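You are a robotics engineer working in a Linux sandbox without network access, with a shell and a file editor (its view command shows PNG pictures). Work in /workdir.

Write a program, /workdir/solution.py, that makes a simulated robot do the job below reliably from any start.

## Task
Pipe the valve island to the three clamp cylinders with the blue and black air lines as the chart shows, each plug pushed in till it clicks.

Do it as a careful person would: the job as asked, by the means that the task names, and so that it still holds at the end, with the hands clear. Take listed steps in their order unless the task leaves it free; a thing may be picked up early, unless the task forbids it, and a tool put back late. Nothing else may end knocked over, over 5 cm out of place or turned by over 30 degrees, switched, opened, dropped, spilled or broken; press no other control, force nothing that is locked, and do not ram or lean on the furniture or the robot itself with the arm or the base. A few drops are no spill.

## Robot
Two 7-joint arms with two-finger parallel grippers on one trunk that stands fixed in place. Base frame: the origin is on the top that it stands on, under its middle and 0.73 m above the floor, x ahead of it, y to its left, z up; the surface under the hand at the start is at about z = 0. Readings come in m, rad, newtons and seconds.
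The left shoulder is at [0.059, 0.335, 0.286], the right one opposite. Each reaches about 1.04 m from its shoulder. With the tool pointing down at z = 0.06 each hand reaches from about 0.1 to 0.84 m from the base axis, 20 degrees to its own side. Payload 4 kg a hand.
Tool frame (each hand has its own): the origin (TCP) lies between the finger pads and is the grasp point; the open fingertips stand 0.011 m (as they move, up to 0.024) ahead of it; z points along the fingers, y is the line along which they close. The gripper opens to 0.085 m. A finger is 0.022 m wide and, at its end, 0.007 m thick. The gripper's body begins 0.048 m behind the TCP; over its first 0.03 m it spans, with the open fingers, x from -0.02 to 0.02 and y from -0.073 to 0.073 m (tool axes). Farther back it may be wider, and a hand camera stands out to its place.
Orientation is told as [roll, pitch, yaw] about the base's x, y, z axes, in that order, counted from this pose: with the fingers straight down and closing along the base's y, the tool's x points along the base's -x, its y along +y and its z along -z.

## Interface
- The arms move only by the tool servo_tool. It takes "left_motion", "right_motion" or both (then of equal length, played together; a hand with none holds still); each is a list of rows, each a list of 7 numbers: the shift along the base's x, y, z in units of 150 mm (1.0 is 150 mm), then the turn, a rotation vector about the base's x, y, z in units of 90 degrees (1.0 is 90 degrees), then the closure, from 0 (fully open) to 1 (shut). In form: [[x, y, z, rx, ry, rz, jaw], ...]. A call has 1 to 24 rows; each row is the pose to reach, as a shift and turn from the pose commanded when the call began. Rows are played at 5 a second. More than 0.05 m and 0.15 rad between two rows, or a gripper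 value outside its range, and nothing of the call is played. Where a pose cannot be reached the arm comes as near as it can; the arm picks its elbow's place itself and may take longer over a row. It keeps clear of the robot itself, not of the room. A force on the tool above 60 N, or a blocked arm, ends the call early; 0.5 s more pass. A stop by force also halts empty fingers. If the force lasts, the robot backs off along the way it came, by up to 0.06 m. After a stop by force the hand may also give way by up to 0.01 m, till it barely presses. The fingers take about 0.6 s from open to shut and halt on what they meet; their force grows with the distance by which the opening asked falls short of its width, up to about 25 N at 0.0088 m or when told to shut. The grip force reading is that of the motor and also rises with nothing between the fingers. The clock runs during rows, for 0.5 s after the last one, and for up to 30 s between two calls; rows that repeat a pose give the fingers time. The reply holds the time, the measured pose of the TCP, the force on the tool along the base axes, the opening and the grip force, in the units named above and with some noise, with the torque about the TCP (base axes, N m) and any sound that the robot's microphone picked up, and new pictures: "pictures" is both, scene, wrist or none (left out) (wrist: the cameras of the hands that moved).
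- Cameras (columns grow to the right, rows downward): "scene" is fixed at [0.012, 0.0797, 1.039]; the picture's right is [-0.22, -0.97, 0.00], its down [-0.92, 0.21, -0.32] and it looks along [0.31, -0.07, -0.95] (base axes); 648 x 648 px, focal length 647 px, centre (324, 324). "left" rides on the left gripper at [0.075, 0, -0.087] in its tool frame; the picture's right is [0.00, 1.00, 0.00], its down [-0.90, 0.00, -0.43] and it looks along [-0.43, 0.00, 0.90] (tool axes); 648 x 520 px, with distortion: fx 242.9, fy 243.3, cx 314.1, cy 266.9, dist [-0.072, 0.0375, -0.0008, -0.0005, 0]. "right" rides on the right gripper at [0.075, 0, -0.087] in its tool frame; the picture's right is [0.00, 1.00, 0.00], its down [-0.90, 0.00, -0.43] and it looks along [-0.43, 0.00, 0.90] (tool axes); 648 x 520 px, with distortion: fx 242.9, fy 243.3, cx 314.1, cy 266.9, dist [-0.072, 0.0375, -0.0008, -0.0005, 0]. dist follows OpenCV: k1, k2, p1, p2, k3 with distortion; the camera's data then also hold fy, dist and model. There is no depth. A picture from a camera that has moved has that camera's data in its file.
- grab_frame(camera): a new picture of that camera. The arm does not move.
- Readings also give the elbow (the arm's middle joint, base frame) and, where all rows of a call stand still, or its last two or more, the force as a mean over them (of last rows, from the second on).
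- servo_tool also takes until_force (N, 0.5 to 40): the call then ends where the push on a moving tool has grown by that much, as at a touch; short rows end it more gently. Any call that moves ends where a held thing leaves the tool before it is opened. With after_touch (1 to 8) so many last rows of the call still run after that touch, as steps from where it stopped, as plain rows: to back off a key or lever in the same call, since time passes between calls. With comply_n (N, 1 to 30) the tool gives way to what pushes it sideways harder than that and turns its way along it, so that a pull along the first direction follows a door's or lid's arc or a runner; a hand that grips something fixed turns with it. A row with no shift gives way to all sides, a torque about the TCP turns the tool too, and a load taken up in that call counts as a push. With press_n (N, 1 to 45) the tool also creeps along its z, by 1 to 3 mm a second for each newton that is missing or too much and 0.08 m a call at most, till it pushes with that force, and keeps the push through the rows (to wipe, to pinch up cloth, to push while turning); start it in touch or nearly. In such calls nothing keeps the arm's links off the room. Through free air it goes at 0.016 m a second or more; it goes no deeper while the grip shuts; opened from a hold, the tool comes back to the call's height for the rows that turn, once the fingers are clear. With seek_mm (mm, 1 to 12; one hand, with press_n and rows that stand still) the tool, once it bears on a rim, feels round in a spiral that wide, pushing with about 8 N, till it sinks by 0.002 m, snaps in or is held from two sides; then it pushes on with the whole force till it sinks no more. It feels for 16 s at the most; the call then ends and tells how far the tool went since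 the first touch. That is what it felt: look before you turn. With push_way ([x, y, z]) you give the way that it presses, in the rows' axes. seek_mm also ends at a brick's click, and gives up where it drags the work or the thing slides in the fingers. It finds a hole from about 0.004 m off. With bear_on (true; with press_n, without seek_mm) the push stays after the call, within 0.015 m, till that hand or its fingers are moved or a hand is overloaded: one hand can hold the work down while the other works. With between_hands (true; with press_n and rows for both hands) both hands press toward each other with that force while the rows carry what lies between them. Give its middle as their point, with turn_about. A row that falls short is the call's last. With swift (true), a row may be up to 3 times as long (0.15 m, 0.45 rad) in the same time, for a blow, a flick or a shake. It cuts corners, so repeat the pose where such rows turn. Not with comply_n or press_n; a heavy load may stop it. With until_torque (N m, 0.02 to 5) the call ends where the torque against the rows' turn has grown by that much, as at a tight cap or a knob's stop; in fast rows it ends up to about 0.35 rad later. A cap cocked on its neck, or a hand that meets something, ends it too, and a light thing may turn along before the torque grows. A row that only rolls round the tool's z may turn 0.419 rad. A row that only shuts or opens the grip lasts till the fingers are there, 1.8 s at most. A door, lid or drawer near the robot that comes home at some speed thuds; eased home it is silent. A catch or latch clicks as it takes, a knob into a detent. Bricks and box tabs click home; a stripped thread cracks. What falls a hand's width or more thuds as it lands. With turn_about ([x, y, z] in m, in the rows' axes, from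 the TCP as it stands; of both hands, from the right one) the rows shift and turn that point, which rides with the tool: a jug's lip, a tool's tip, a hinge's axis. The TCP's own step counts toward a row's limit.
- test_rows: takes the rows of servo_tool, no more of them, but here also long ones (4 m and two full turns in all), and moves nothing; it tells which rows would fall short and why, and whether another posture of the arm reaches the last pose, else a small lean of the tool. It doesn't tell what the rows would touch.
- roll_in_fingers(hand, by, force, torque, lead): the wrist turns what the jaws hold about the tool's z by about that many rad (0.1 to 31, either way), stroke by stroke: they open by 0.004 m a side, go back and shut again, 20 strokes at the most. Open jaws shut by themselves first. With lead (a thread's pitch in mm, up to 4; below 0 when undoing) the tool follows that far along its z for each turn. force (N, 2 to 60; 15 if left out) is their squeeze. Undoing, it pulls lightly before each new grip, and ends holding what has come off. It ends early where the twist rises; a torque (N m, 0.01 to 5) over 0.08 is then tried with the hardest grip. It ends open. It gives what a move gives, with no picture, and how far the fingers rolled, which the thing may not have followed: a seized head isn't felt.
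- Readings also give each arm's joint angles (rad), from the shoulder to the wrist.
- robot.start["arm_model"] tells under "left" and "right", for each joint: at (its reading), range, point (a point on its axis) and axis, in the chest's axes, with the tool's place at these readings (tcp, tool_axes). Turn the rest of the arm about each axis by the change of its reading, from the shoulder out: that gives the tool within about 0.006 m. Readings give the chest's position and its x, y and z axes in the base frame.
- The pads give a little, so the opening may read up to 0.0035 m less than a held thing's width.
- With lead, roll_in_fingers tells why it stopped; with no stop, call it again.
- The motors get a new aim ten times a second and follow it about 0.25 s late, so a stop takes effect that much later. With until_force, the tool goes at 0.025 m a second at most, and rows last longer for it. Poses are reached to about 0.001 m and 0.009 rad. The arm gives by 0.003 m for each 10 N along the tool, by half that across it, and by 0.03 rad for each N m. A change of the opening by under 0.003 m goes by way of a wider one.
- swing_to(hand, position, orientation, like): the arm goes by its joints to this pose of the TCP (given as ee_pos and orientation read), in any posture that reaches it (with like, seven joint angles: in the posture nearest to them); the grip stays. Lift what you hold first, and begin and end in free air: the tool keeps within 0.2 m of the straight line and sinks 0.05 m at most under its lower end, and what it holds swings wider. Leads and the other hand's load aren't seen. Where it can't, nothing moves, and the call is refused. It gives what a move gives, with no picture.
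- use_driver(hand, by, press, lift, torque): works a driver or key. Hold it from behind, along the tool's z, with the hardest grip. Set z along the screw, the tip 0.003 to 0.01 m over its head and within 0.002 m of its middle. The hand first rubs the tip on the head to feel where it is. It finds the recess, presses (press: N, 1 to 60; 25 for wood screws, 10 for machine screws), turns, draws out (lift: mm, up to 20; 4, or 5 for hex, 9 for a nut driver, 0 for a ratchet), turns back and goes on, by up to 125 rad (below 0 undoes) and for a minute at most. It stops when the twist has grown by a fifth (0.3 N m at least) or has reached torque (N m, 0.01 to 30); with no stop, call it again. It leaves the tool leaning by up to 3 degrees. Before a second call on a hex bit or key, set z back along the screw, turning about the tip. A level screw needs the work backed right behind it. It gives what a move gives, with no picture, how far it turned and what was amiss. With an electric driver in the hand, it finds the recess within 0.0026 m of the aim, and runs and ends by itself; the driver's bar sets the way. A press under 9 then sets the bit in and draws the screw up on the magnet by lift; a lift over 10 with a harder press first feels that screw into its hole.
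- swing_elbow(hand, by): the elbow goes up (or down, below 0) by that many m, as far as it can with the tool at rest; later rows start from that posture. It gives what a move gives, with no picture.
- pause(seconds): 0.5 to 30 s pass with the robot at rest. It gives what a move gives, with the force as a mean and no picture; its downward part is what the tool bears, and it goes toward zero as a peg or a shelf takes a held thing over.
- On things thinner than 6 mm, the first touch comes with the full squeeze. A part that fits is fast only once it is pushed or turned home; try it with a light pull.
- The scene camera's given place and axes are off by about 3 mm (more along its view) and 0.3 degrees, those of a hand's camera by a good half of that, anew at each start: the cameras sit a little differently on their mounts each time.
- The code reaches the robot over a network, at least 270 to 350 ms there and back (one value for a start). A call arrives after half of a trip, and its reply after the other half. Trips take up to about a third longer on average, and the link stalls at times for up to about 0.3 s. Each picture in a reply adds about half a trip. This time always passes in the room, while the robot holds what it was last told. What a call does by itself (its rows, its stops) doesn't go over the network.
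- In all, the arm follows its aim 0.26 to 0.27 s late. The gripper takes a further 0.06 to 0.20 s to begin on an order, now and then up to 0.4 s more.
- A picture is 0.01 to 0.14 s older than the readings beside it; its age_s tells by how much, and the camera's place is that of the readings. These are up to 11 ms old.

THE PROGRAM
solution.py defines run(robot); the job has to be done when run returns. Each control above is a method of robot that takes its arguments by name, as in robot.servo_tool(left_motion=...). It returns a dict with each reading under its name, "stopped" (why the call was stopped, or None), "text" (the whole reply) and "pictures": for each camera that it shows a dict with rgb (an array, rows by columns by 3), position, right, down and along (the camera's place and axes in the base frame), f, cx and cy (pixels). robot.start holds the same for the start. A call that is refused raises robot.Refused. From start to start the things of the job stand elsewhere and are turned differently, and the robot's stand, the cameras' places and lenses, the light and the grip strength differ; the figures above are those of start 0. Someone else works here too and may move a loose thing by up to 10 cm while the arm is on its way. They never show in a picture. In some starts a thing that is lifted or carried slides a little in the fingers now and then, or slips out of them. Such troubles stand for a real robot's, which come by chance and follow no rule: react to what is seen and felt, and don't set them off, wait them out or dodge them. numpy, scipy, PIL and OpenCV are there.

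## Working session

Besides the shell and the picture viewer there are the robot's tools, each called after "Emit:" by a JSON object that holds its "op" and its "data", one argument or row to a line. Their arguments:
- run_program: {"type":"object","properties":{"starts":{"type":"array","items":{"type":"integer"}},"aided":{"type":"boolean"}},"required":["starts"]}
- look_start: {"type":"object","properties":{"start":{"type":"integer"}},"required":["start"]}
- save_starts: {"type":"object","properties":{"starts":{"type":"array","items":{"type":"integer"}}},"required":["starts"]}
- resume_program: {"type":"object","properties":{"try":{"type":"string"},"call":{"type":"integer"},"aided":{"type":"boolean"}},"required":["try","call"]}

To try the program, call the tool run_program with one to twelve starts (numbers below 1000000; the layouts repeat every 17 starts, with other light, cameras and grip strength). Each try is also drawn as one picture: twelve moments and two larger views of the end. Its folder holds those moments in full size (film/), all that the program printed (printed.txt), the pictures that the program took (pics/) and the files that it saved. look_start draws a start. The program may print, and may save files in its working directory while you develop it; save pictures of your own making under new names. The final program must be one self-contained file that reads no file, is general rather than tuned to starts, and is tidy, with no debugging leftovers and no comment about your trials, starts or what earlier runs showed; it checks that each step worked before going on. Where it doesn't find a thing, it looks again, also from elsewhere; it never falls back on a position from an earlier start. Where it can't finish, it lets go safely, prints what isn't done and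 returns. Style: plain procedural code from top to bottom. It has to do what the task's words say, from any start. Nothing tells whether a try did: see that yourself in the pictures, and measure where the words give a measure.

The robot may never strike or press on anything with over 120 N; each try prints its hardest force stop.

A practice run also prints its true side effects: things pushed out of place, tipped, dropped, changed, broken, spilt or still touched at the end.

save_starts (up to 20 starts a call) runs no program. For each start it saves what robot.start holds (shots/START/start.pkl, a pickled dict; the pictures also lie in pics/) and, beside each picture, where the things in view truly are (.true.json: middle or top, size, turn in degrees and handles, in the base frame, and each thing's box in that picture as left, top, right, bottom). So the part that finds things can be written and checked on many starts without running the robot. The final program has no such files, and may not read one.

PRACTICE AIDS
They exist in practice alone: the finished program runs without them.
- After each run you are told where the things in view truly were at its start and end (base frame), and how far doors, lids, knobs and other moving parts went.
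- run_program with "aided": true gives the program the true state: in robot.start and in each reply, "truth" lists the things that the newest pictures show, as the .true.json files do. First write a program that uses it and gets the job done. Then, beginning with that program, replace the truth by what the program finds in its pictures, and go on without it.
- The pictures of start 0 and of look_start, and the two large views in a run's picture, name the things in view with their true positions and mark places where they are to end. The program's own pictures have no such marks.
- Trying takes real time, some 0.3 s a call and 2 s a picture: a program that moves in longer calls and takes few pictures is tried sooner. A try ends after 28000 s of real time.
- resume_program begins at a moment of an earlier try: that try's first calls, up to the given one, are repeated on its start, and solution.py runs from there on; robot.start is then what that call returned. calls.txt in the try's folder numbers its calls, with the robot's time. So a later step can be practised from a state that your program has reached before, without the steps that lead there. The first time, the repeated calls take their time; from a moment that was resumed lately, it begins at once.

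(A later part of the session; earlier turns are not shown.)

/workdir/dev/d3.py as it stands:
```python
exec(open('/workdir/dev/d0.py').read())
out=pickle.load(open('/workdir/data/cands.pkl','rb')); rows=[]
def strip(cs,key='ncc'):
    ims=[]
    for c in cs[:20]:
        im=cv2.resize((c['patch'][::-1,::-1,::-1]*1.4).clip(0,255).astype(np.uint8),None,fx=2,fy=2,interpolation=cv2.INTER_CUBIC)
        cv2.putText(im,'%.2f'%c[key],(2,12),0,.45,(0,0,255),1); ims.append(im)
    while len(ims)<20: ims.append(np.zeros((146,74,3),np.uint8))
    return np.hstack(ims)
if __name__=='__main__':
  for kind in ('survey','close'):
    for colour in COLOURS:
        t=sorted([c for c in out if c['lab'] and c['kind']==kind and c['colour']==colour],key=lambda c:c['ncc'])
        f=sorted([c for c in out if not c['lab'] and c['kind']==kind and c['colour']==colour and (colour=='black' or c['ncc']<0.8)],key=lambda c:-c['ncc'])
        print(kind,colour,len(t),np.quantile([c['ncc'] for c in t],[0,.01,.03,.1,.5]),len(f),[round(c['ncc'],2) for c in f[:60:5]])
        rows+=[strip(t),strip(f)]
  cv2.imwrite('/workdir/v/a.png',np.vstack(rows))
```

```bash
cd /workdir && cat dev/p5_pick.py dev/p6_plug.py
```

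```text
def make_way(cell, hand, place, axes):
    """Moves the other hand aside if it stands near where this one is to go."""
    other = HANDS[1 - HANDS.index(hand)]
    inmost = SIDE[hand] * min(SIDE[hand] * place[1], SIDE[hand] * (place[1] - WRIST * axes[1, 2]))
    if SIDE[hand] * (inmost - tcp_of(cell, other)[1]) < 0.22:
        aside = min(inmost - 0.28 * SIDE[hand], cell["wall"] - 0.14)
        swing(cell, other, np.array([0.33, aside, 0.36]), tool_axes(0.9 * SIDE[other]))


def lookout(cell, hand, shift=0.0):
    """The pose from which a hand's camera sees its half of the table."""
    x, y = cell["unit"] + (-0.17, 0.15 + 0.21 * SIDE[hand]) + shift
    return np.array([x, y, 0.32]), tool_axes(0.14 * SIDE[hand])


def look_out(cell, shift=0.0):
    """Takes both hands to their lookouts, the one that stands aside last, and gives their views."""
    for hand in sorted(HANDS, key=lambda h: SIDE[h] * (tcp_of(cell, h)[1] - cell["unit"][1] - 0.15)):
        place, axes = lookout(cell, hand, shift)
        if np.linalg.norm(tcp_of(cell, hand) - place) > 0.005 and not swing(cell, hand, place, axes):
            slide(cell, hand, tcp_of(cell, hand) + (0, 0, 0.06))
            swing(cell, hand, place, axes)
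    return look(cell, HANDS, OPEN)


# ---------------------------------------------------------------- picking and placing

def plug_grip(plug, tilt=0.0, lean=0.0):
    """The TCP and the tool's axes that put a lying plug between the pads, the fingertips just off the table."""
    axes = tool_axes(plug["yaw"], tilt, lean)
    ahead, _, up = (tool_axes(plug["yaw"], 0, lean) @ DOWN).T
    height = 0.001 + 0.011 * abs(axes[2, 0]) + 0.0155 * abs(axes[2, 1])
    tips = np.r_[plug["place"], BODY_FLAT] + (0.005 * np.sin(tilt) - GRIP_BACK) * ahead + (height - BODY_FLAT) / up[2] * up
    return tips - finger_reach(0.016) * axes[:, 2], axes


def grip_options(cell, hand, plug, margin=0.003):
    """Yields (awkwardness, tilt, lean) for the grips on a lying plug that this hand has room for, the easiest first.

    Leaning grips hold less well, and one that tilts towards the stem can't be brought to a socket."""
    across = plug["place"][1] - cell["unit"][1]
    if across > -0.02 if hand == "left" else across < 0.28:
        slants = itertools.product(np.radians(range(-40, 41, 5)), np.radians(range(-20, 21, 5)))
        for cost, tilt, lean in sorted((abs(t) + 2.5 * abs(l) + 0.7 * (t < -0.1), t, l) for t, l in slants):
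            place, axes = plug_grip(plug, tilt, lean)
            if all(has_room(cell, hand, place + rise * UP, axes, PLUG_OPENING, margin) for rise in (0, HOVER)):
                yield cost, tilt, lean


def awkwardness(cell, hand, plug, margin=0.003):
    return next(grip_options(cell, hand, plug, margin), [np.inf])[0]


def clutter(table, plug, across=(12, 15, 18)):
    """How much lies this many mm beside a plug, where the fingers go down."""
    beside = read_map(table, "dark", around(np.r_[plug["place"], plug["yaw"]][None], patch(range(-15, 13, 3), across)))
    return float((beside - 0.15).clip(0).mean())


def setbacks(cell, place, radius=0.03):
    """How often something was tried in vain at this place."""
    return sum(np.linalg.norm(place - earlier) < radius for earlier in cell["setbacks"])


def let_go(cell, hand):
    """Opens the fingers and draws them up off the plug."""
    slide(cell, hand, gap=PLUG_OPENING + 0.002)
    tcp, turn = tool_pose(cell["now"], hand)
    slide(cell, hand, tcp + 0.08 * (UP - turn[2, 1] * turn[:, 1]))


def holds_plug(cell, hand):
    return 0.0125 < cell["now"][hand + "_finger_gap"] < 0.0185


def hover_over(cell, hand, plug):
    """Takes the hand over a plug, slanted for its easiest grip; True if it got there."""
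    for _, tilt, lean in itertools.islice(grip_options(cell, hand, plug), 12):
        place, axes = plug_grip(plug, tilt, lean)
        if postures(cell, hand, place, axes):
            note("hover", hand, plug["place"], round(np.degrees(plug["yaw"])), "tilt", round(np.degrees(tilt)), "lean", round(np.degrees(lean)))
            make_way(cell, hand, place, axes)
            return swing(cell, hand, place + HOVER * UP, axes)
    return False


def look_closely(cell, hand, plug):
    """The plug as seen from just above it; None if it isn't there."""
    x, y = plug["place"]
    table = map_table(cell, look(cell, [hand], PLUG_OPENING), (x - 0.08, x + 0.08), (y - 0.08, y + 0.08))
    near = [p for p in find_plugs(table) if p["colour"] == plug["colour"]
            and np.linalg.norm(p["place"] - plug["place"]) < 0.015 and abs(wrap(p["yaw"] - plug["yaw"])) < 0.7]
    note("close look", [(np.round((p["place"] - plug["place"]) * 1000, 1).tolist(), round(np.degrees(wrap(p["yaw"] - plug["yaw"]))), round(p["fit"], 2)) for p in near])
    return near[0] if near else None


def pick_plug(cell, hand, plug):
    """Takes a plug from the table with its stem pointing away from the camera.

    Gives the grip: its tilt, the plug's place in the tool frame and the pose where it was taken. None if that failed."""
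    plug = hover_over(cell, hand, plug) and look_closely(cell, hand, plug)
    option = plug and next(grip_options(cell, hand, plug), None)
    if not option:
        return None
    place, axes = plug_grip(plug, *option[1:])
    if np.abs(axes - tool_pose(cell["now"], hand)[1]).max() > 0.15:
        swing(cell, hand, place + HOVER * UP, axes)
    if slide(cell, hand, place + 0.014 * UP, axes) and not slide(cell, hand, place, step=0.004, until_force=9):
        slide(cell, hand, tcp_of(cell, hand) + 0.001 * UP)
    if np.linalg.norm(tcp_of(cell, hand) - place) < 0.0055 and slide(cell, hand, gap=0) and holds_plug(cell, hand):
        tcp, turn = tool_pose(cell["now"], hand)
        hold = (np.r_[plug["place"], BODY_FLAT] - tcp) @ turn * (1, 0, 1)
        note("grip", round(np.degrees(option[1])), round(np.degrees(option[2])), "hold", hold * 1000, "off", (tcp - place) * 1000, cell["now"][hand + "_finger_gap"])
        slide(cell, hand, tcp + 0.07 * UP)
        if holds_plug(cell, hand):
            return {"tilt": option[1], "hold": hold, "taken": (tcp, turn)}
    note("pick failed", (tcp_of(cell, hand) - place) * 1000, cell["now"][hand + "_finger_gap"])
    let_go(cell, hand)
    return None


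def lay_down(cell, hand, place, axes):
    if holds_plug(cell, hand) and swing(cell, hand, place + HOVER * UP, axes):
        slide(cell, hand, place + 0.002 * UP, step=0.01, until_force=9)
    let_go(cell, hand)


def beyond_line(cell, anchor, place):
    """How far this place lies outside the reach of a line that hangs from anchor."""
    return np.linalg.norm(place - root_of(cell, anchor)[:2]) - LINE_LENGTH if anchor else -1


def bare_spot(cell, table, hand, plug, anchor, tilt):
    """The pose that lays the held plug on a bare spot nearby, where this hand can grip it afresh and upright."""
    shifts, spots = np.arange(-0.18, 0.181, 0.02), [(np.inf, plug)]
    for shift in itertools.product(shifts, shifts):
        spot = dict(plug, place=plug["place"] + shift, yaw=1.3 * SIDE[hand])
        if (beyond_line(cell, anchor, spot["place"]) < -0.03 and SIDE[hand] * (spot["place"][1] - cell["unit"][1] - 0.15) > -0.05
                and all(has_room(cell, hand, *plug_grip(spot, t), PLUG_OPENING, 0.015) for t in (tilt, 0, -0.05, 0.05))):
            cost = np.linalg.norm(shift) + 0.5 * SIDE[hand] * shift[1] + 0.1 * setbacks(cell, spot["place"])
            spots.append((cost + 10 * clutter(table, spot, range(0, 28, 3)), spot))
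    return plug_grip(min(spots, key=lambda spot: spot[0])[1], tilt)


def trailed(cell, anchor, plug):
    """A line's loose plug as it will lie once the other end has been taken to anchor."""
    pull, away = beyond_line(cell, anchor, plug["place"]), plug["place"] - root_of(cell, anchor)[:2]
    yaw = np.arctan2(away[1], away[0])
    return plug if pull < 0.01 else dict(plug, place=plug["place"] - pull * heading(yaw), yaw=yaw)


def tow(cell, table, hand, anchor, mate):
    """Raises the held end of a line so that its far plug slides to where the other hand can grip it. Gives that place."""
    other, goals = HANDS[1 - HANDS.index(hand)], []
    for pull, yaw in itertools.product((0.06, 0.1, 0.15, 0.2, 0.28), np.arange(-np.pi, np.pi, np.pi / 8)):
        spot = {"place": mate["place"] - pull * heading(yaw), "yaw": yaw}
        left_at = trailed(cell, anchor, spot)
        askew = abs(wrap(yaw - SIDE[other] * np.pi / 2))
        if askew < 2:
            goals.append((3 * pull + 0.3 * askew + awkwardness(cell, other, left_at, 0.025) + 0.5 * setbacks(cell, left_at["place"], 0.05)
                          + 3 * clutter(table, left_at, range(0, 28, 3)), pull, spot))
    for (cost, pull, spot), reach in itertools.product(sorted(goals, key=lambda goal: goal[0]), (0.3, 0.22, 0.15, 0.38)):
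        axes = tool_axes(spot["yaw"] + np.pi)
        over = spot["place"] - reach * heading(spot["yaw"])
        low, high = [np.r_[over, 0.025 + np.sqrt(max(0.01, (LINE_LENGTH + 0.03) ** 2 - span ** 2))] for span in (reach + pull + 0.02, reach)]
        if cost < np.inf and all(has_room(cell, hand, p, axes, 0.016, 0.03) and postures(cell, hand, p, axes) for p in (low, high)):
            note("tow", mate["place"], "to", spot["place"], round(np.degrees(spot["yaw"])), "cost", cost, "hand", low, high)
            make_way(cell, hand, low, axes)
            if swing(cell, hand, low, axes):
                slide(cell, hand, high, step=0.008, until_force=4)
            return trailed(cell, anchor, spot)["place"]
    return mate["place"]


# ---------------------------------------------------------------- plugging in

def hand_for(socket):
    return "left" if socket.isdigit() else "right"


def pulls_taut(cell, hand, anchor):
    """Whether the held plug is on the line that hangs from anchor: drawn away from there, that line gets taut."""
    root = root_of(cell, anchor) + 0.018 * UP
    for slant in (0.15, 0.25, 0.35, 0.45):
        away = np.array([-np.sin(slant), SIDE[hand] * np.cos(slant), 0.06])
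        axes = tool_axes(np.arctan2(away[1], away[0]))
        start, end = root + (LINE_LENGTH - 0.04) * away, root + (LINE_LENGTH + 0.05) * away
        if has_room(cell, hand, end, axes, 0.016, 0.02) and postures(cell, hand, end, axes) and swing(cell, hand, start, axes):
            taut = not slide(cell, hand, end, step=0.004, until_force=3)
            note("taut", np.linalg.norm(tcp_of(cell, hand) - root), taut)
            slide(cell, hand, start)
            return taut
    return None


def seated_pose(cell, socket, grip):
    """The TCP and axes with which this grip holds its plug home in a socket, rolled as little as room allows; or None."""
    for roll in sorted(np.arange(-0.75, 0.76, 0.15), key=abs):
        axes = tool_axes(0, grip["tilt"], roll)
        home = socket_place(cell, socket) - (BODY_HALF, 0, 0) - axes @ grip["hold"]
        if all(has_room(cell, hand_for(socket), home + shift, axes, PLUG_OPENING, 0.001)
               for shift in ((-0.004, 0, 0), BEFORE, ABOVE)) and postures(cell, hand_for(socket), home + BEFORE, axes):
            note("seat", socket, "tilt", round(np.degrees(grip["tilt"])), "roll", round(np.degrees(roll)))
            return home, axes
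    return None


def line_up(cell, hand, place, axes):
    """Brings the TCP to within a hair of this place across the sockets' axis."""
    for _ in range(3):
        if np.abs(tcp_of(cell, hand) - place)[1:].max() > 0.0007:
            slide(cell, hand, place, axes)


def push(cell, hand):
    """Pushes the held plug ahead till it is stopped; True if it clicked."""
    slide(cell, hand, tcp_of(cell, hand) + (0.044, 0, 0), step=0.002, until_force=18)
    return heard(cell, "snap")


def grip_seated(cell, hand, home, axes):
    """Takes a fresh grip, well back, on a plug that sits in its socket; True if one is there."""
    slide(cell, hand, gap=PLUG_OPENING)
    slide(cell, hand, home - (0.0055, 0, 0), axes, step=0.02)
    slide(cell, hand, gap=0)
    return holds_plug(cell, hand)


def plug_in(cell, socket, grip):
    """Puts the held plug into a socket; True if it clicked. If not, the hand backs off with it."""
    hand, pose = hand_for(socket), seated_pose(cell, socket, grip)
    if pose is None:
        return False
    home, axes = pose
    make_way(cell, hand, home, axes)
    if not (swing(cell, hand, home + ABOVE, axes) and holds_plug(cell, hand)):
        return False
    slide(cell, hand, home + BEFORE, axes, step=0.02)
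    unit, fit = fit_rings(look(cell, [hand]), cell["unit"], [socket], 0.005)
    note("ring", (unit - cell["unit"]) * 1000, fit)
    if fit > 0.4:
        home[1] += unit[1] - cell["unit"][1]
        cell["unit"][1] = unit[1]
    line_up(cell, hand, home + BEFORE, axes)
    clicked = holds_plug(cell, hand) and push(cell, hand)
    note("depth", (tcp_of(cell, hand) - home) * 1000, clicked)
    if not clicked and holds_plug(cell, hand) and tcp_of(cell, hand)[0] < home[0] - 0.005:
        slide(cell, hand, press_n=16, seek_mm=5, push_way=[1, 0, 0])
        clicked = heard(cell, "snap")
        note("seek depth", (tcp_of(cell, hand) - home) * 1000, clicked)
    for _ in range(2):
        if not clicked and holds_plug(cell, hand) and tcp_of(cell, hand)[0] > home[0] - 0.005:
            clicked = grip_seated(cell, hand, home, axes) and push(cell, hand)
            note("home depth", (tcp_of(cell, hand) - home) * 1000, clicked)
    if not clicked:
        slide(cell, hand, home + BEFORE, step=0.01)
        slide(cell, hand, home + ABOVE)
    return clicked


def reach_for_seated(cell, socket):
    """Grips the plug in a socket and gives that grip; None, and the socket counts as free, if the fingers find none."""
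    hand, grip = hand_for(socket), {"tilt": 0.0, "hold": np.array([-GRIP_BACK, 0, 0.0185])}
    cell["plugged"].remove(socket)
    home, axes = socket_place(cell, socket) - (BODY_HALF, 0, 0) - DOWN @ grip["hold"], DOWN
    make_way(cell, hand, home, axes)
    if not swing(cell, hand, home + (-0.0055, 0, 0.07), axes):
        cell["plugged"].add(socket)
        return None
    if grip_seated(cell, hand, home, axes):
        return dict(grip, hold=grip["hold"] - (0.0055, 0, 0))
    let_go(cell, hand)
    return None


def check_sockets(cell):
    """After a pop: feels for each fitted plug and pushes it home again, and notes the sockets that are empty."""
    cell["popped"] = False
    for socket in sorted(cell["plugged"], key=SOCKET_Y.get):
        if reach_for_seated(cell, socket):
            push(cell, hand_for(socket))
            cell["plugged"].add(socket)
            let_go(cell, hand_for(socket))


def unplug(cell, socket):
    """Draws the plug out of a socket again and gives the grip on it, or None."""
    hand, grip, popped = hand_for(socket), reach_for_seated(cell, socket), cell["popped"]
    if grip:
        slide(cell, hand, tcp_of(cell, hand) + BEFORE, step=0.004)
        slide(cell, hand, tcp_of(cell, hand) + ABOVE - BEFORE)
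        cell["popped"] = popped
    return grip


def fit_end(cell, table, end):
    """Plugs one end of a line into its socket. If a second end can't be had, the first is taken out to tow it clear."""
    socket, anchor, plug, mate = end["socket"], end["anchor"], end["plug"], end["mate"]
    stuck = anchor and (awkwardness(cell, hand_for(socket), plug) > 1.5 or setbacks(cell, plug["place"]) > 1)
    cell["setbacks"].append(plug["place"])
    if stuck:
        note("stuck: unplug", anchor)
        socket, anchor, mate = anchor, None, plug
        plug = dict(plug, place=root_of(cell, socket)[:2] - (0.08, 0))
    hand = hand_for(socket)
    grip = unplug(cell, socket) if stuck else pick_plug(cell, hand, plug)
    if grip is None:
        return
    if anchor and not end["sure"] and pulls_taut(cell, hand, anchor) is False:
        cell["strangers"] += [plug["place"]] * holds_plug(cell, hand)
        lay_down(cell, hand, *grip["taken"])
        return
    cell["begun"] = end["leaves"]
    if mate:
        cell["begun"]["near"] = tow(cell, table, hand, socket, mate)
    if plug_in(cell, socket, grip):
        cell["plugged"].add(socket)
        if not stuck:
            cell["setbacks"], cell["strangers"] = [], []
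        let_go(cell, hand)
    else:
        lay_down(cell, hand, *bare_spot(cell, table, hand, plug, anchor, grip["tilt"]))
```

```bash
cd /workdir && cat dev/p7_plan.py dev/main.py dev/debug.py dev/build.sh dev/d6.py
```

```text
# ---------------------------------------------------------------- what to do next

def on_table_map(view, point):
    """Where a raised point shows on this view's map of the table."""
    ray = point - view["position"]
    return (view["position"] + ray * (BODY_FLAT - view["position"][2]) / ray[2])[:2]


def among(place, places):
    return any(np.linalg.norm(place - other) < 0.02 for other in places)


def follow(table, plug, plugs):
    """Traces the tube from a plug to the others of its colour."""
    others = [other for other in plugs if other["colour"] == plug["colour"] and not among(other["place"], [plug["place"]])]
    return trace(table, plug["colour"], tail_of(plug), plug["yaw"] + np.pi, others)


def other_places(plugs, colour, places):
    """Where the plain plugs of this colour lie, but for those at the given places."""
    found = list(places)
    for plug in plugs:
        if plug["colour"] == colour and plug["fit"] > PLAIN_FIT and not among(plug["place"], found):
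            found.append(plug["place"])
    return found[len(places):]


def doubt(cell, plug):
    return 0.5 * setbacks(cell, plug["place"]) + 12 * max(0, PLAIN_FIT + 0.03 - plug["fit"])


def loose_end(colour, path):
    """The plug that would lie at the end of this path."""
    along = path[-1] - path[-4]
    return {"colour": colour, "place": path[-1], "yaw": np.arctan2(along[1], along[0]), "fit": 0}


def first_end(cell, table, plugs, rows):
    """The best end to begin a new line with: lines near the unit first, before others hang over them.

    It names its mate if that has to be towed to where it can be gripped."""
    options = []
    for plug in plugs:
        row = next((row for row in rows if row[1] == plug["colour"]), None)
        if row is None:
            continue
        (score, path, found), *rest = follow(table, plug, plugs)
        mate = found or loose_end(plug["colour"], path)
        rival = max([s for s, _, other in rest if other and not among(other["place"], [mate["place"]])], default=-99)
        for socket, far_socket in ((row[0], row[2]), (row[2], row[0])):
            left_at = trailed(cell, socket, mate)
            own, later = awkwardness(cell, hand_for(socket), plug), 1.2 * awkwardness(cell, hand_for(far_socket), left_at, 0.008)
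            crosswise = SIDE[hand_for(socket)] * (plug["place"][1] - mate["place"][1]) < 0
            cost = (-8 * path[:, 0].mean() + 0.3 * (own + min(later, TOW_COST)) + crosswise + doubt(cell, plug)
                    + min(clutter(table, plug), 0.1) + 0.03 * max(0, -score - 20))
            leaves = {"near": left_at["place"], "others": other_places(plugs, plug["colour"], [plug["place"], mate["place"]]),
                      "sure": bool(found) and score > -22 and score > rival + 8}
            options.append((cost, {"socket": socket, "anchor": None, "plug": plug, "leaves": leaves,
                                   "path": path, "info": (round(own, 2), round(later, 2), round(score), round(rival)),  # DEBUG
                                   "mate": mate if later > TOW_COST else None}))
    options.sort(key=lambda option: option[0])
    note("first end", [(round(float(c), 2), o["socket"], np.round(o["plug"]["place"], 3).tolist(), round(o["plug"]["fit"], 2), o["info"]) for c, o in options[:3]])
    return options[0][1] if options and options[0][0] < np.inf else None


def second_end(cell, views, table, plugs, colour, anchor, socket):
    """The loose end of the line that hangs from anchor: the plug that belongs to no other line."""
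    begun, plugs = cell["begun"], [plug for plug in plugs if plug["colour"] == colour]
    loose = sum(c == colour and s not in cell["plugged"] for valve, c, port in cell["chart"] for s in (valve, port))
    calm = len(begun["others"]) == loose - 1 and all(among(other, [p["place"] for p in plugs]) for other in begun["others"])
    root = on_table_map(views[HANDS.index(hand_for(anchor))], root_of(cell, anchor))
    options = []
    for plug in plugs + [loose_end(colour, trace(table, colour, root, np.pi, [])[0][1])]:
        score, path, mate = follow(table, plug, plugs)[0]
        known = among(plug["place"], begun["others"])
        cost = (known + 4 * min(np.linalg.norm(plug["place"] - begun["near"]), 0.25) + 0.03 * bool(mate) * max(0, score + 35)
                + doubt(cell, plug) + 2 * sum(among(plug["place"], [place]) for place in cell["strangers"])
                + 3 * (beyond_line(cell, anchor, plug["place"]) > 0.04))
        leaves = {"near": plug["place"], "others": other_places(plugs, colour, [plug["place"]]), "sure": True}
        options.append((cost, {"socket": socket, "anchor": anchor, "plug": plug, "leaves": leaves, "mate": None,
                               "path": path, "info": round(score),  # DEBUG
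                               "sure": loose == 1 or (begun["sure"] and calm and not known)}))
    options.sort(key=lambda option: option[0])
    note("second end", anchor, socket, "calm", calm, begun["sure"], "near", begun["near"], [(round(float(c), 2), np.round(o["plug"]["place"], 3).tolist(), round(o["plug"]["fit"], 2), o["sure"], o["info"]) for c, o in options[:3]])
    return options[0][1]


def next_end(cell, views):
    """Maps the table and picks the end to work on: that of a half-fitted line, or else one of a new line."""
    x, y = cell["unit"]
    table = map_table(cell, views, (0.07, x + 0.1), (y - 0.5, cell["wall"]))
    seated = [on_table_map(views[HANDS.index(hand_for(s))], socket_place(cell, s) - (0.02, 0, 0)) for s in cell["plugged"]]
    plugs = [plug for plug in find_plugs(table) if not among(plug["place"], seated)]
    for valve, colour, cylinder in cell["chart"]:
        for anchor, socket in ((valve, cylinder), (cylinder, valve)):
            if anchor in cell["plugged"] and socket not in cell["plugged"]:
                return table, plugs, second_end(cell, views, table, plugs, colour, anchor, socket)
    rows = [row for row in cell["chart"] if row[0] not in cell["plugged"]]
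    return table, plugs, first_end(cell, table, plugs, sorted(rows, key=lambda row: SOCKET_Y[row[0]] - SOCKET_Y[row[2]]))


def get_bearings(cell):
    """Finds the wall and the unit, checks the cameras' mounts and reads the chart; True if all that worked."""
    seen = [[make_view(cell["now"], hand, CAMERA_MOUNT) for hand in HANDS]]
    cell["wall"], cell["unit"] = find_wall(seen[0][0]), find_unit(seen[0])
    x, y = cell["unit"]
    swing(cell, "left", *lookout(cell, "left"))
    swing(cell, "right", np.array([x - 0.04, y + 0.02, 0.36]), tool_axes(0, 0.6))
    seen.append(look(cell, HANDS))
    seen.append(look_out(cell))
    for hand, views in zip(HANDS, zip(*seen)):
        cell["mount"][hand] = fit_mount(views)
    views = [make_view(cell["now"], hand, cell["mount"][hand]) for hand in HANDS]
    cell["unit"] = find_unit(views)
    cell["chart"] = read_chart(cell, seen[1][1])
    note("bearings", cell["unit"], cell["wall"], cell["chart"] is not None, [np.round((cell["mount"][h] - CAMERA_MOUNT) * 1000, 1).tolist() for h in HANDS])
    return cell["chart"] is not None


def run(robot):
    cell = {"robot": robot, "now": robot.start, "arms": robot.start.get("arm_model"), "jaw": dict.fromkeys(HANDS, 0.0),
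            "mount": dict.fromkeys(HANDS, CAMERA_MOUNT), "plugged": set(), "popped": False, "setbacks": [], "strangers": []}
    if "_CELL" in globals():
        cell.update(_CELL)
    elif not get_bearings(cell):
        return
    idle = 0
    for n in range(40):
        if cell["popped"]:
            check_sockets(cell)
        views = look_out(cell)
        table, plugs, end = next_end(cell, views)
        show(n, cell, table, plugs, end)
        if len(cell["plugged"]) == 12 or idle > 5:
            break
        count = len(cell["plugged"])
        if end:
            fit_end(cell, table, end)
        idle = 0 if len(cell["plugged"]) > count else idle + 1
        note("=== round", n, "socket", end and end["socket"], "OK" if idle == 0 else "--")
    print("plugged", len(cell["plugged"]), "rounds", n)
    verdict(cell)


# ---- debug wrapper (development only)
import pickle as _pk, time as _tm
_run = run
_LOG = open("log.txt", "w")
_REPLIES = []
def note(*a):
    print(*[np.round(x, 4).tolist() if isinstance(x, (np.ndarray, float, np.floating)) else x for x in a], file=_LOG, flush=True)
def show(n, cell, table, plugs, end):
    im = np.dstack([255 - 255 * table["black"], 255 - 255 * table["dark"], 255 - 255 * table["dark"]]).clip(0, 255).astype(np.uint8)
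    f = lambda q: tuple((((q - table["origin"]) / 0.001 + .5))[::-1].astype(int).tolist())
    for p in plugs: cv2.arrowedLine(im, f(p["place"]), f(p["place"] + 0.035 * heading(p["yaw"])), (0, 0, 255), 1)
    if end:
        for q in end["path"][::2]: cv2.circle(im, f(q), 2, (0, 200, 0), -1)
        cv2.circle(im, f(end["plug"]["place"]), 25, (0, 200, 0), 1)
    im = np.ascontiguousarray(im[::-1, ::-1])
    cv2.putText(im, "%d %s" % (n, end and end["socket"]), (5, 25), 0, 0.8, (0, 0, 0), 2)
    cv2.imwrite("map%02d.png" % n, im)
    _pk.dump({k: v for k, v in cell.items() if k not in ("robot", "now")} | {"call": cell["robot"].n, "pic": cell["robot"].pic}, open("cell%02d.pkl" % n, "wb"))
def verdict(cell):
    things = cell["now"].get("truth") or []
    out = []
    for t in things:
        if "line" in t["name"]: out.append([t["name"][:5]])
        elif "plug" in t["name"] and out:
            s = min(SOCKET_Y, key=lambda s: np.linalg.norm(socket_place(cell, s) - t["centre"]))
            out[-1].append(s if np.linalg.norm(socket_place(cell, s) - t["centre"]) < 0.012 else "-")
    good = [sorted(o[1:]) in [sorted([v, p]) for v, c, p in cell["chart"] if c in o[0]] for o in out if len(o) == 3]
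    if things: print("lines right", sum(good), "of", len(good), "" if all(good) else out)
class _Robot:
    def __init__(s, r): s.r = r; s.start = r.start; s.Refused = r.Refused; s.n = 0; s.pic = 0
    def __getattr__(s, name):
        def f(**kw):
            t = _tm.time()
            try: rep = getattr(s.r, name)(**kw)
            except s.Refused as e:
                note("   REFUSED", name, str(e)[:300]); raise
            s.n += 1
            if name == "test_rows": return rep
            hs = [h for h in HANDS if kw.get("hand") == h or h + "_motion" in kw]
            extra = {k: v for k, v in rep.items() if k not in s.start and "allow" not in k and k != "truth" and "mean force" not in k and not k.startswith("stopped")}
            opts = {k: v for k, v in kw.items() if k not in ("left_motion", "right_motion", "hand", "like", "position", "orientation", "pictures")}
            if rep.get("pictures"):
                s.pic += 1
                small = dict(rep); small["pictures"] = {c: {k: v for k, v in p.items() if k != "rgb"} for c, p in rep["pictures"].items()}
                small["pic"] = s.pic; small["call"] = s.n
                _REPLIES.append(small); _pk.dump(_REPLIES, open("replies.pkl", "wb"))
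            note("  #%d" % s.n, "%.0fs" % rep["clock"], "(%.1f)" % (_tm.time() - t), name[:5], ("pic%d" % s.pic) if rep.get("pictures") else "", opts or "",
                 *["%s p%s o%s F%s g%.4f e%.2f" % (h[0], rep[h + "_ee_pos"], np.round(np.degrees(rep[h + "_orientation"])).astype(int).tolist(), rep[h + "_ft_force"], rep[h + "_finger_gap"], rep[h + "_elbow"][1]) for h in hs],
                 ("STOP " + rep["stopped"].replace("the force on the tool changed by as much as was asked", "FORCE").replace("stopped in ", "")[:60]) if rep["stopped"] else "", extra or "")
            return rep
        return f
def run(robot):
    _run(_Robot(robot))
#!/bin/bash
# usage: build.sh main.py [cell.pkl]
cd /workdir
cat dev/p[1-8]_*.py $1 dev/debug.py > solution.py
if [ -n "$2" ]; then python3 - "$2" >> solution.py <<'PY'
import sys,pickle
print("_CELL = _pk.loads(%r)" % open(sys.argv[1],'rb').read())
PY
fi
python3 -m py_compile solution.py && wc -l solution.py
exec(open('/workdir/dev/d5.py').read())
side=np.linspace(-10,10,8); end=np.linspace(-6,6,8)
inner=np.array([[(a,s*6) for a in side] for s in (-1,1)]+[[(s*10.5,c) for c in end] for s in (-1,1)]).reshape(-1,2)/1000
outer=np.array([[(a,s*10.5) for a in side] for s in (-1,1)]+[[(s*16,c) for c in end] for s in (-1,1)]).reshape(-1,2)/1000
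mid=patch(range(-8,9,4),(1.5,))
def feats(t,colour,poses):
    i,o=[read_map(t,colour,around(poses,q)) for q in (inner,outer)]
    step=np.tanh((i-o)/0.2).reshape(len(poses),4,8).mean(axis=2)
    m=np.minimum(read_map(t,colour,around(poses,mid)),0.35)/0.35
    solid=(np.minimum(i,0.35)/0.35)
    return np.column_stack([step[:,:2].mean(1),step[:,:2].min(1),step[:,2:].mean(1),step[:,2:].min(1),m.mean(1),m.min(1),solid.mean(1),np.sort(solid,axis=1)[:,:4].mean(1),(i-o).mean(1)])
W=np.array([.25,.1,.2,.2,.1,0,0,.15,.3])
for rnd in range(2):
    for s in S:
        t=tab(s); s['pose'],s['fit']=refine(lambda p:feats(t,s['colour'],p)@W,[0,0,0],[.004,.004,.3],4)
        s['f']=feats(t,s['colour'],s['pose'][None])[0]
        s['tail']=[tail_strength(t,s['colour'],s['pose']+(0,0,k)) for k in (0,np.pi)]
    report('fit')
    X=np.array([np.r_[s['f'],1] for s in S]); y=np.array([s['lab'] for s in S])
    from scipy.optimize import minimize
    w=minimize(lambda w:np.logaddexp(0,-(2*y-1)*(X@w)).sum()+0.05*(w[:-1]**2).sum(),np.zeros(X.shape[1]),bounds=[(0,None)]*(X.shape[1]-1)+[(None,None)]).x
    W=w[:-1]/w[:-1].sum(); print(W.round(2),-w[-1]/w[:-1].sum())
pickle.dump(S,open('/workdir/data/set2.pkl','wb'))
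```

```bash
cd /workdir && ls runs | tail -40 && cat dev/topv.py dev/lib.py dev/ev4.py dev/ev7.py | head -150
```

```text
006_start0
006_start1
006_start2
006_start3
006_start4
006_start5
006_start6
006_start7
006_start8
007_start0
008_start10
008_start11
008_start12
008_start13
008_start14
008_start15
008_start16
008_start4
008_start8
008_start9
009_start14
009_start3
010_start14
010_start3
011_start0
012_start0
013_start0
014_start0
015_start0
016_start0
017_start0
017_start1
017_start3
017_start7
018_start0
018_start1
018_start16
018_start3
018_start6
018_start8
exec(open('/workdir/dev/ev7.py').read().split("if __name__")[0])
# usage: topv.py scale run:round ...   rgb top view with found plugs (red) and truth (green)
sc=float(sys.argv[1]); ims=[]
for a in sys.argv[2:]:
    d,n=a.split(':')
    for m,cell,r,_ in surveys('/workdir/runs/'+d):
        if m!=int(n): continue
        views=[make_view(r,h,cell['mount'][h]) for h in HANDS]; X,Y=cell['unit']
        xs,ys=(0.1,0.52),(Y-0.3,Y+0.6)
        x,y,layers=top_view(views,xs,ys,BODY_FLAT)
        rgb=np.where((layers[0][2]==0)[...,None],layers[0][0],layers[1][0])
        im=cv2.resize(rgb[...,::-1].clip(0,255).astype(np.uint8),None,fx=sc,fy=sc,interpolation=cv2.INTER_CUBIC)
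        table=map_table(cell,views,xs,ys); f=lambda q: tuple((((q-table['origin'])/0.001+.5)*sc)[::-1].astype(int).tolist())
        ps=find_plugs(table)
        for p in ps: cv2.arrowedLine(im,f(p['place']+0.02*heading(p['yaw'])),f(p['place']+0.04*heading(p['yaw'])),(0,0,255),1)
        im=np.ascontiguousarray(im[::-1,::-1])
        for p in ps:
            u,v=f(p['place']); cv2.putText(im,'%d'%(100*p['fit']),(im.shape[1]-u-8,im.shape[0]-v-16),0,.4,(0,0,255),1)
        cv2.putText(im,a,(3,14),0,0.5,(0,255,255),1); ims.append(im[:int(419*sc),:int(899*sc)])
cv2.imwrite('/workdir/v/a.png',np.vstack(ims))
import pickle,time,sys,json,glob,os
def note(*a): print(*[np.round(x, 4).tolist() if isinstance(x, (np.ndarray, float, np.floating)) else x for x in a])
exec(''.join(open(f).read() for f in sorted(glob.glob('/workdir/dev/p[1-8]_*.py'))))
np.set_printoptions(suppress=True,linewidth=170,precision=4)
def load_run(d):
    """replies with pictures restored from pics/"""
    reps=pickle.load(open(d+'/replies.pkl','rb'))
    files={}
    for f in sorted(glob.glob(d+'/pics/*.png')):
        n,c=os.path.basename(f)[:-4].split('_'); files.setdefault(int(n),{})[c]=f
    keys=[k for k in sorted(files) if k>0]
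    for r,k in zip(reps,keys):
        r['files']=files[k]
    return reps
def with_rgb(r):
    for c,p in r['pictures'].items():
        if 'rgb' not in p: p['rgb']=cv2.imread(r['files'][c])[...,::-1].copy()
    return r
def draw(table,plugs,paths=(),sc=1):
    im=np.dstack([255-255*table['black'],255-255*table['dark'],255-255*table['dark']]).clip(0,255).astype(np.uint8)
    im=cv2.resize(im,None,fx=sc,fy=sc)
    f=lambda q: tuple((((q-table['origin'])/0.001+.5)*sc)[::-1].astype(int).tolist())
    for k,path in enumerate(paths):
        col=[(0,200,0),(0,140,255),(200,0,200),(200,200,0),(0,0,255),(100,100,0)][k%6]
        for q in path[::2]: cv2.circle(im,f(q),1,col,-1)
    for p in plugs:
        cv2.arrowedLine(im,f(p['place']),f(p['place']+0.035*heading(p['yaw'])),(0,0,255),1)
    return np.ascontiguousarray(im[::-1,::-1])
exec(open('/workdir/dev/lib.py').read())
def layout(k):
    st=pickle.load(open(f'/workdir/shots/{k}/start.pkl','rb'))
    plugs=[]
    for f in glob.glob(f'/workdir/shots/{k}/pics/*.true.json'):
        for t in json.load(open(f))['things']:
            if 'plug' in t['name'] and all(np.linalg.norm(np.array(t['centre'][:2])-p['c'])>0.003 for p in plugs):
                yaw=wrap(np.radians(t['yaw']+90)); c=np.array(t['centre'][:2])
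                plugs.append(dict(c=c,yaw=yaw,colour=t['name'].split()[0],place=c-0.0065*heading(yaw)))
    X=0.426 if k in (6,7,8,11) else 0.476
    Y={4:-.073,3:-.123,6:-.123,11:-.123,15:-.123,2:-.223,8:-.223,12:-.223,14:-.273}.get(k,-.173)
    cell={'now':st,'arms':st['arm_model'],'unit':np.array([X,Y]),'wall':Y+0.7,'plugged':set()}
    return cell,plugs
if __name__=='__main__':
    cell,_=layout(0); print(np.round(cell['arms']['left']['range'],2))
    for k in range(17):
        cell,plugs=layout(k)
        X,Y=cell['unit']
        out=[]
        for p in sorted(plugs,key=lambda p:-p['place'][0]):
            hand='left' if p['yaw']>0 else 'right'
            pl,ax=plug_grip(p)
            span=np.linalg.norm(pl-WRIST*ax[:,2]-SHOULDER*(1,SIDE[hand],1)); cl=clearance(cell,pl+hand_outline(0.024)@ax.T)
            if cl<0.003: out.append('U%s(d%d,y%d,a%d)'%(hand[0],(X-p['place'][0])*1000,(p['place'][1]-Y)*1000,np.degrees(p['yaw'])))
            elif span<0.26: out.append('S%s%d'%(hand[0],span*1000))
        print(k,len(plugs),' '.join(out))
exec(open('/workdir/dev/lib.py').read())
def truth_plugs(r):
    out=[]
    for t in r.get('truth') or []:
        if 'plug' in t['name']:
            yaw=wrap(np.radians(t['yaw']+90)); c=np.array(t['centre'])
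            out.append(dict(yaw=yaw,colour=t['name'].split()[0],place=c[:2]-0.0065*heading(yaw),z=c[2],tilt=t.get('tilt')))
    return out
def surveys(d):
    reps=load_run(d); bycall={r['call']:r for r in reps}
    for f in sorted(glob.glob(d+'/cell*.pkl')):
        cell=pickle.load(open(f,'rb')); yield int(f[-6:-4]),cell,with_rgb(bycall[cell['call']]),[r for r in reps if r['call']>cell['call']][:1]
if __name__=='__main__':
    rows=[]
    for d,ns in (('017_start1',(7,8,10)),('017_start0',(7,13)),('017_start7',(11,15,0))):
        for n,cell,r,nxt in surveys('/workdir/runs/'+d):
            if n not in ns or not nxt: continue
            r2=with_rgb(nxt[0]); h=list(r2['pictures'])[0]
            v2=make_view(r2,h,cell['mount'][h]); c=v2['tcp'][:2]
            v=make_view(r,h,cell['mount'][h])
            ims=[top_view([w],(c[0]-0.05,c[0]+0.05),(c[1]-0.06,c[1]+0.06),0.007)[2][0][0][:100,:120] for w in (v,v2)]
            rows.append(np.hstack([cv2.resize(i[::-1,::-1,::-1],None,fx=3.5,fy=3.5,interpolation=cv2.INTER_CUBIC) for i in ims]))
    while len(rows)%2: rows.append(rows[0]*0)
    cv2.imwrite('/workdir/v/a.png',np.vstack([np.hstack(rows[k:k+2]) for k in range(0,len(rows),2)]))
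```

```bash
cd /workdir && python3 dev/topv.py 1.2 018_start0:0 018_start1:0 018_start16:0
```

```text
(no output)
```

View /workdir/v/a.png

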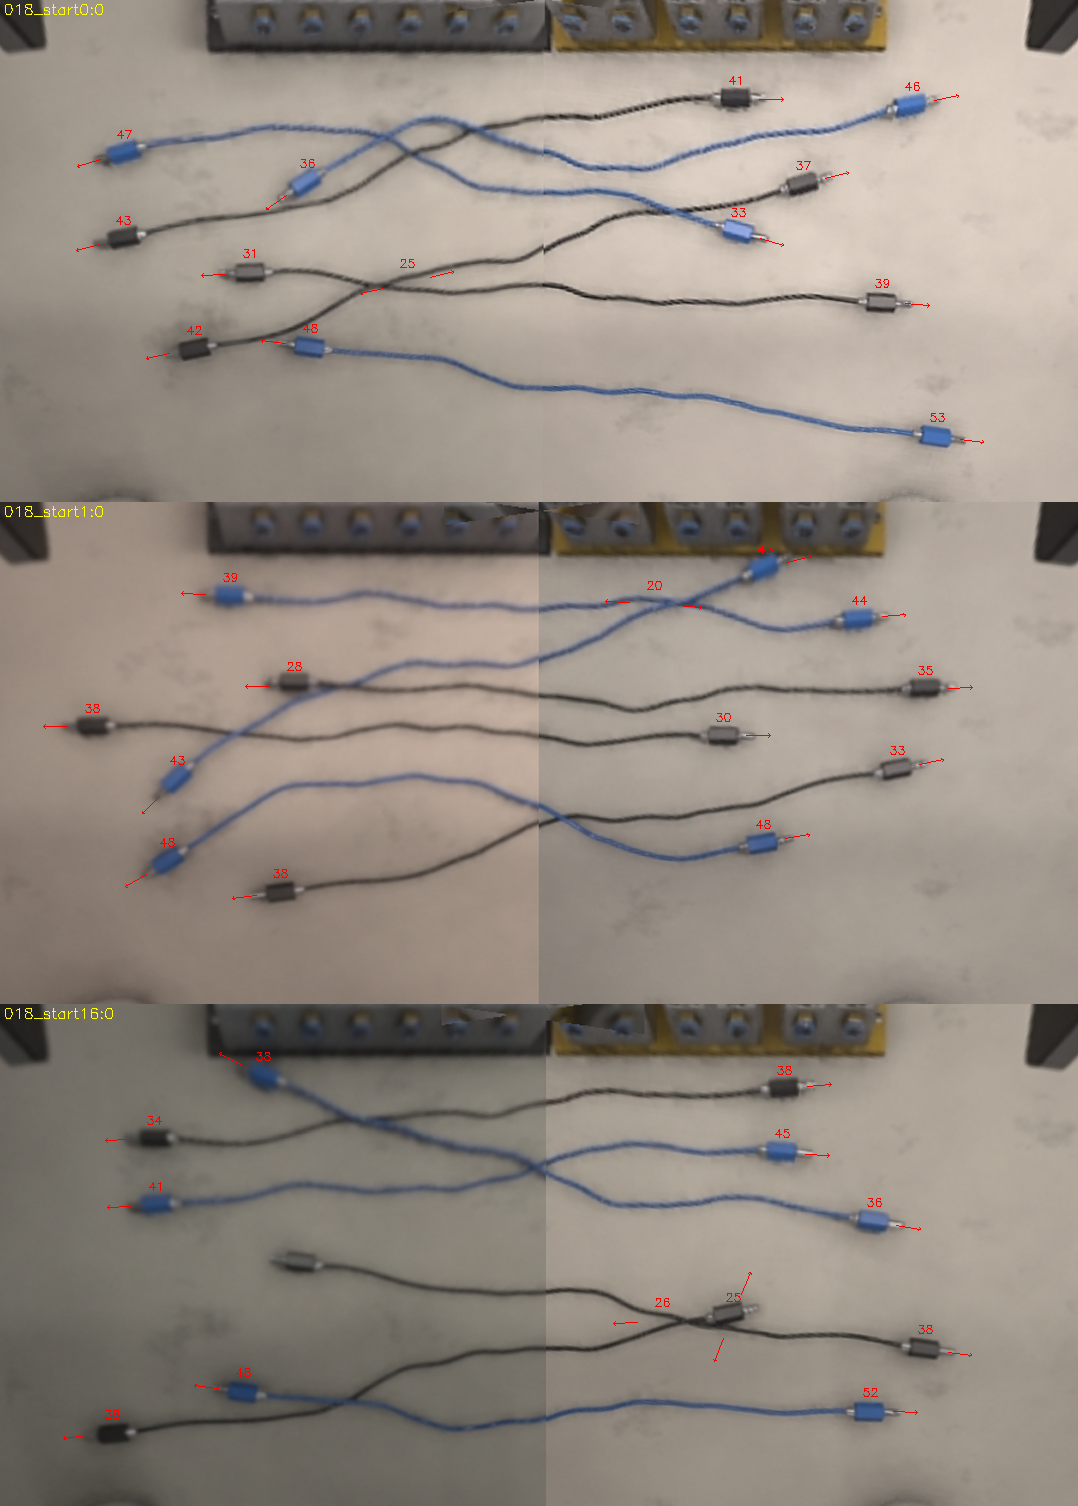

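```bash
cd /workdir && cat dev/mkdata.py dev/d0.py dev/d5.py; ls dev/d*.py; ls data | wc -l; cat dev/d4.py | head -40
```

```text
exec(open('/workdir/dev/ev7.py').read().split("if __name__")[0])
import re
def ratio_map(cell,views,xs,ys):
    x,y,layers=top_view(views,xs,ys,BODY_FLAT); out=np.ones(x.shape+(3,),np.float32); ok=np.zeros(x.shape,bool)
    for rgb,seen,farther in layers:
        seen=seen&~off_table(cell,x,y)
        filled = cv2.blur(rgb * seen[..., None], (91, 91)) / (cv2.blur(seen.astype(np.float32), (91, 91))[..., None] + 1e-4)
        rgb = np.where(seen[..., None], rgb, filled).clip(0, 255)
        closed = cv2.morphologyEx(cv2.GaussianBlur(rgb, (0, 0), 1.5), cv2.MORPH_CLOSE, np.ones((21, 21), np.uint8))
        ratio = rgb / (np.maximum(cv2.blur(closed, (7, 7)), cv2.medianBlur(rgb.astype(np.uint8), 51)) + 1)
        m=seen&(farther==0); out[m]=ratio[m]; ok|=m
    return (out*128).clip(0,255).astype(np.uint8),ok
os.makedirs('/workdir/data',exist_ok=True)
for d in sys.argv[1:]:
    items=[]; last=None
    reps={r['call']:r for r in load_run('/workdir/runs/'+d)}
    for n,cell,r,nxt in surveys('/workdir/runs/'+d):
        tp=truth_plugs(r); key=np.array([p['place'] for p in tp])
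        if last is not None and key.shape==last.shape and np.abs(key-last).max()<0.004 and n%3: continue
        last=key; X,Y=cell['unit']; xs,ys=(0.08,X+0.06),(Y-0.32,Y+0.62)
        views=[make_view(r,h,cell['mount'][h]) for h in HANDS]
        m,ok=ratio_map(cell,views,xs,ys)
        seated=[on_table_map(views[HANDS.index(hand_for(s))], socket_place(cell, s) - (0.02, 0, 0)) for s in cell["plugged"]]
        items.append(dict(name=f'{d}:{n}',kind='survey',ratio=m,ok=ok,origin=np.array([xs[0],ys[0]]),truth=tp,seated=seated,X=X))
        for p in r['pictures'].values(): p.pop('rgb',None)
    L=open(f'/workdir/runs/{d}/log.txt').read().split('\n')
    for i,l in enumerate(L):
        if l.startswith('close look'):
            r=with_rgb(reps[int(re.search(r'#(\d+)',L[i-1]).group(1))]); h=list(r['pictures'])[0]
            v=make_view(r,h,cell['mount'][h]); c=v['tcp'][:2]+0.02*v['turn'][:2,2]; xs,ys=(c[0]-.08,c[0]+.08),(c[1]-.08,c[1]+.08)
            m,ok=ratio_map(cell,[v],xs,ys)
            items.append(dict(name=f'{d}#{r["call"]}',kind='close',ratio=m,ok=ok,origin=np.array([xs[0],ys[0]]),truth=truth_plugs(r),seated=[],X=X))
            for p in r['pictures'].values(): p.pop('rgb',None)
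    pickle.dump(items,open(f'/workdir/data/{d}.pkl','wb')); print(d,len(items),flush=True)
exec(open('/workdir/dev/lib.py').read())
def items():
    for f in sorted(glob.glob('/workdir/data/0*.pkl')):
        for it in pickle.load(open(f,'rb')): yield it
A,C=np.meshgrid(np.arange(-36,37),np.arange(-18,19),indexing='ij'); OFF=np.stack([A,C],-1).reshape(-1,2)/1000
def cut(it,pose):
    pts=around(np.array([pose]),OFF).reshape(A.shape+(2,))
    return sample(it['ratio'],((pts-it['origin'])/0.001)[...,::-1]), sample(it['ok'].astype(np.uint8),((pts-it['origin'])/0.001)[...,::-1]).mean()
__name__='x'
exec(open('/workdir/dev/d3.py').read())
S=pickle.load(open('/workdir/data/set.pkl','rb'))
def tab(s):
    r=s['patch'].astype(np.float32)/128; dark=(1-r[...,0]).clip(0,1); tint=1.5*(r[...,2]-r[...,0]).clip(0,1)
    t={'origin':np.array([-0.036,-0.018]),'dark':dark,'blue':np.minimum(dark,tint),'black':(dark-tint).clip(0,1)}
    thin = dark - 0.7 * cv2.morphologyEx(dark, cv2.MORPH_OPEN, disc(15))
    for colour in COLOURS: t[colour + " tube"] = cv2.GaussianBlur((np.minimum(t[colour], thin) / 0.35).clip(0, 1), (0, 0), 0.8)
    return t
def report(key):
    rows=[]
    for kind in ('survey','close'):
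        for colour in COLOURS:
            t=sorted([c for c in S if c['lab'] and c['kind']==kind and c['colour']==colour],key=lambda c:c[key])
            f=sorted([c for c in S if not c['lab'] and c['kind']==kind and c['colour']==colour],key=lambda c:-c[key])
            print(kind,colour,len(t),np.quantile([c[key] for c in t],[0,.02,.05,.1,.5]).round(2),len(f),[round(float(f[i][key]),2) for i in (0,2,5,10,20) if i<len(f)])
            if kind=='survey' or colour=='black': rows+=[strip(t,key),strip(f,key)]
    cv2.imwrite('/workdir/v/a.png',np.vstack(rows))
dev/d0.py
dev/d1.py
dev/d2.py
dev/d3.py
dev/d4.py
dev/d5.py
dev/d6.py
dev/debug.py
13
exec(open('/workdir/dev/d0.py').read())
out=pickle.load(open('/workdir/data/cands.pkl','rb')); S=[]; seen=set()
byname={}
for c in out: byname.setdefault(c['name'],[]).append(c)
for it in items():
    for t in it['truth']:
        q=(t['place']-it['origin'])/0.001
        if t['z']<0.015 and not((q<25).any() or (q>np.array(it['ok'].shape)-25).any()):
            key=(it['name'].replace('#',':').split(':')[0],it['kind'],tuple(np.round(t['place']/0.006)))
            near=[c for c in byname.get(it['name'],[]) if c['lab'] and np.linalg.norm(c['pose'][:2]-t['place'])<0.016]
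            pose=np.r_[t['place'],t['yaw']]
            if near:
                b=max(near,key=lambda c:c['ncc'])
                if b['ncc']>0.6 and np.linalg.norm(b['pose'][:2]-t['place'])>0.009: pose=np.r_[t['place']+0.013*heading(t['yaw']),t['yaw']+np.pi]
            im,ok=cut(it,pose)
            if ok>0.85 and (key not in seen or it['kind']=='close'): S.append(dict(name=it['name'],kind=it['kind'],colour=t['colour'],lab=1,patch=im))
            seen.add(key)
    good=[c['pose'][:2] for c in byname.get(it['name'],[]) if c['ncc']>0.735]+[t['place'] for t in it['truth']]
    for c in byname.get(it['name'],[]):
        key=(it['name'].replace('#',':').split(':')[0],it['kind'],tuple(np.round(c['pose'][:2]/0.004)),0)
        if all(np.linalg.norm(c['pose'][:2]-p)>0.028 for p in good) and key not in seen and c['ncc']>0.47: S.append(dict(name=it['name'],kind=it['kind'],colour=c['colour'],lab=0,patch=c['patch']))
        seen.add(key)
pickle.dump(S,open('/workdir/data/set.pkl','wb'))
import collections; print(collections.Counter((s['kind'],s['colour'],s['lab']) for s in S))
```

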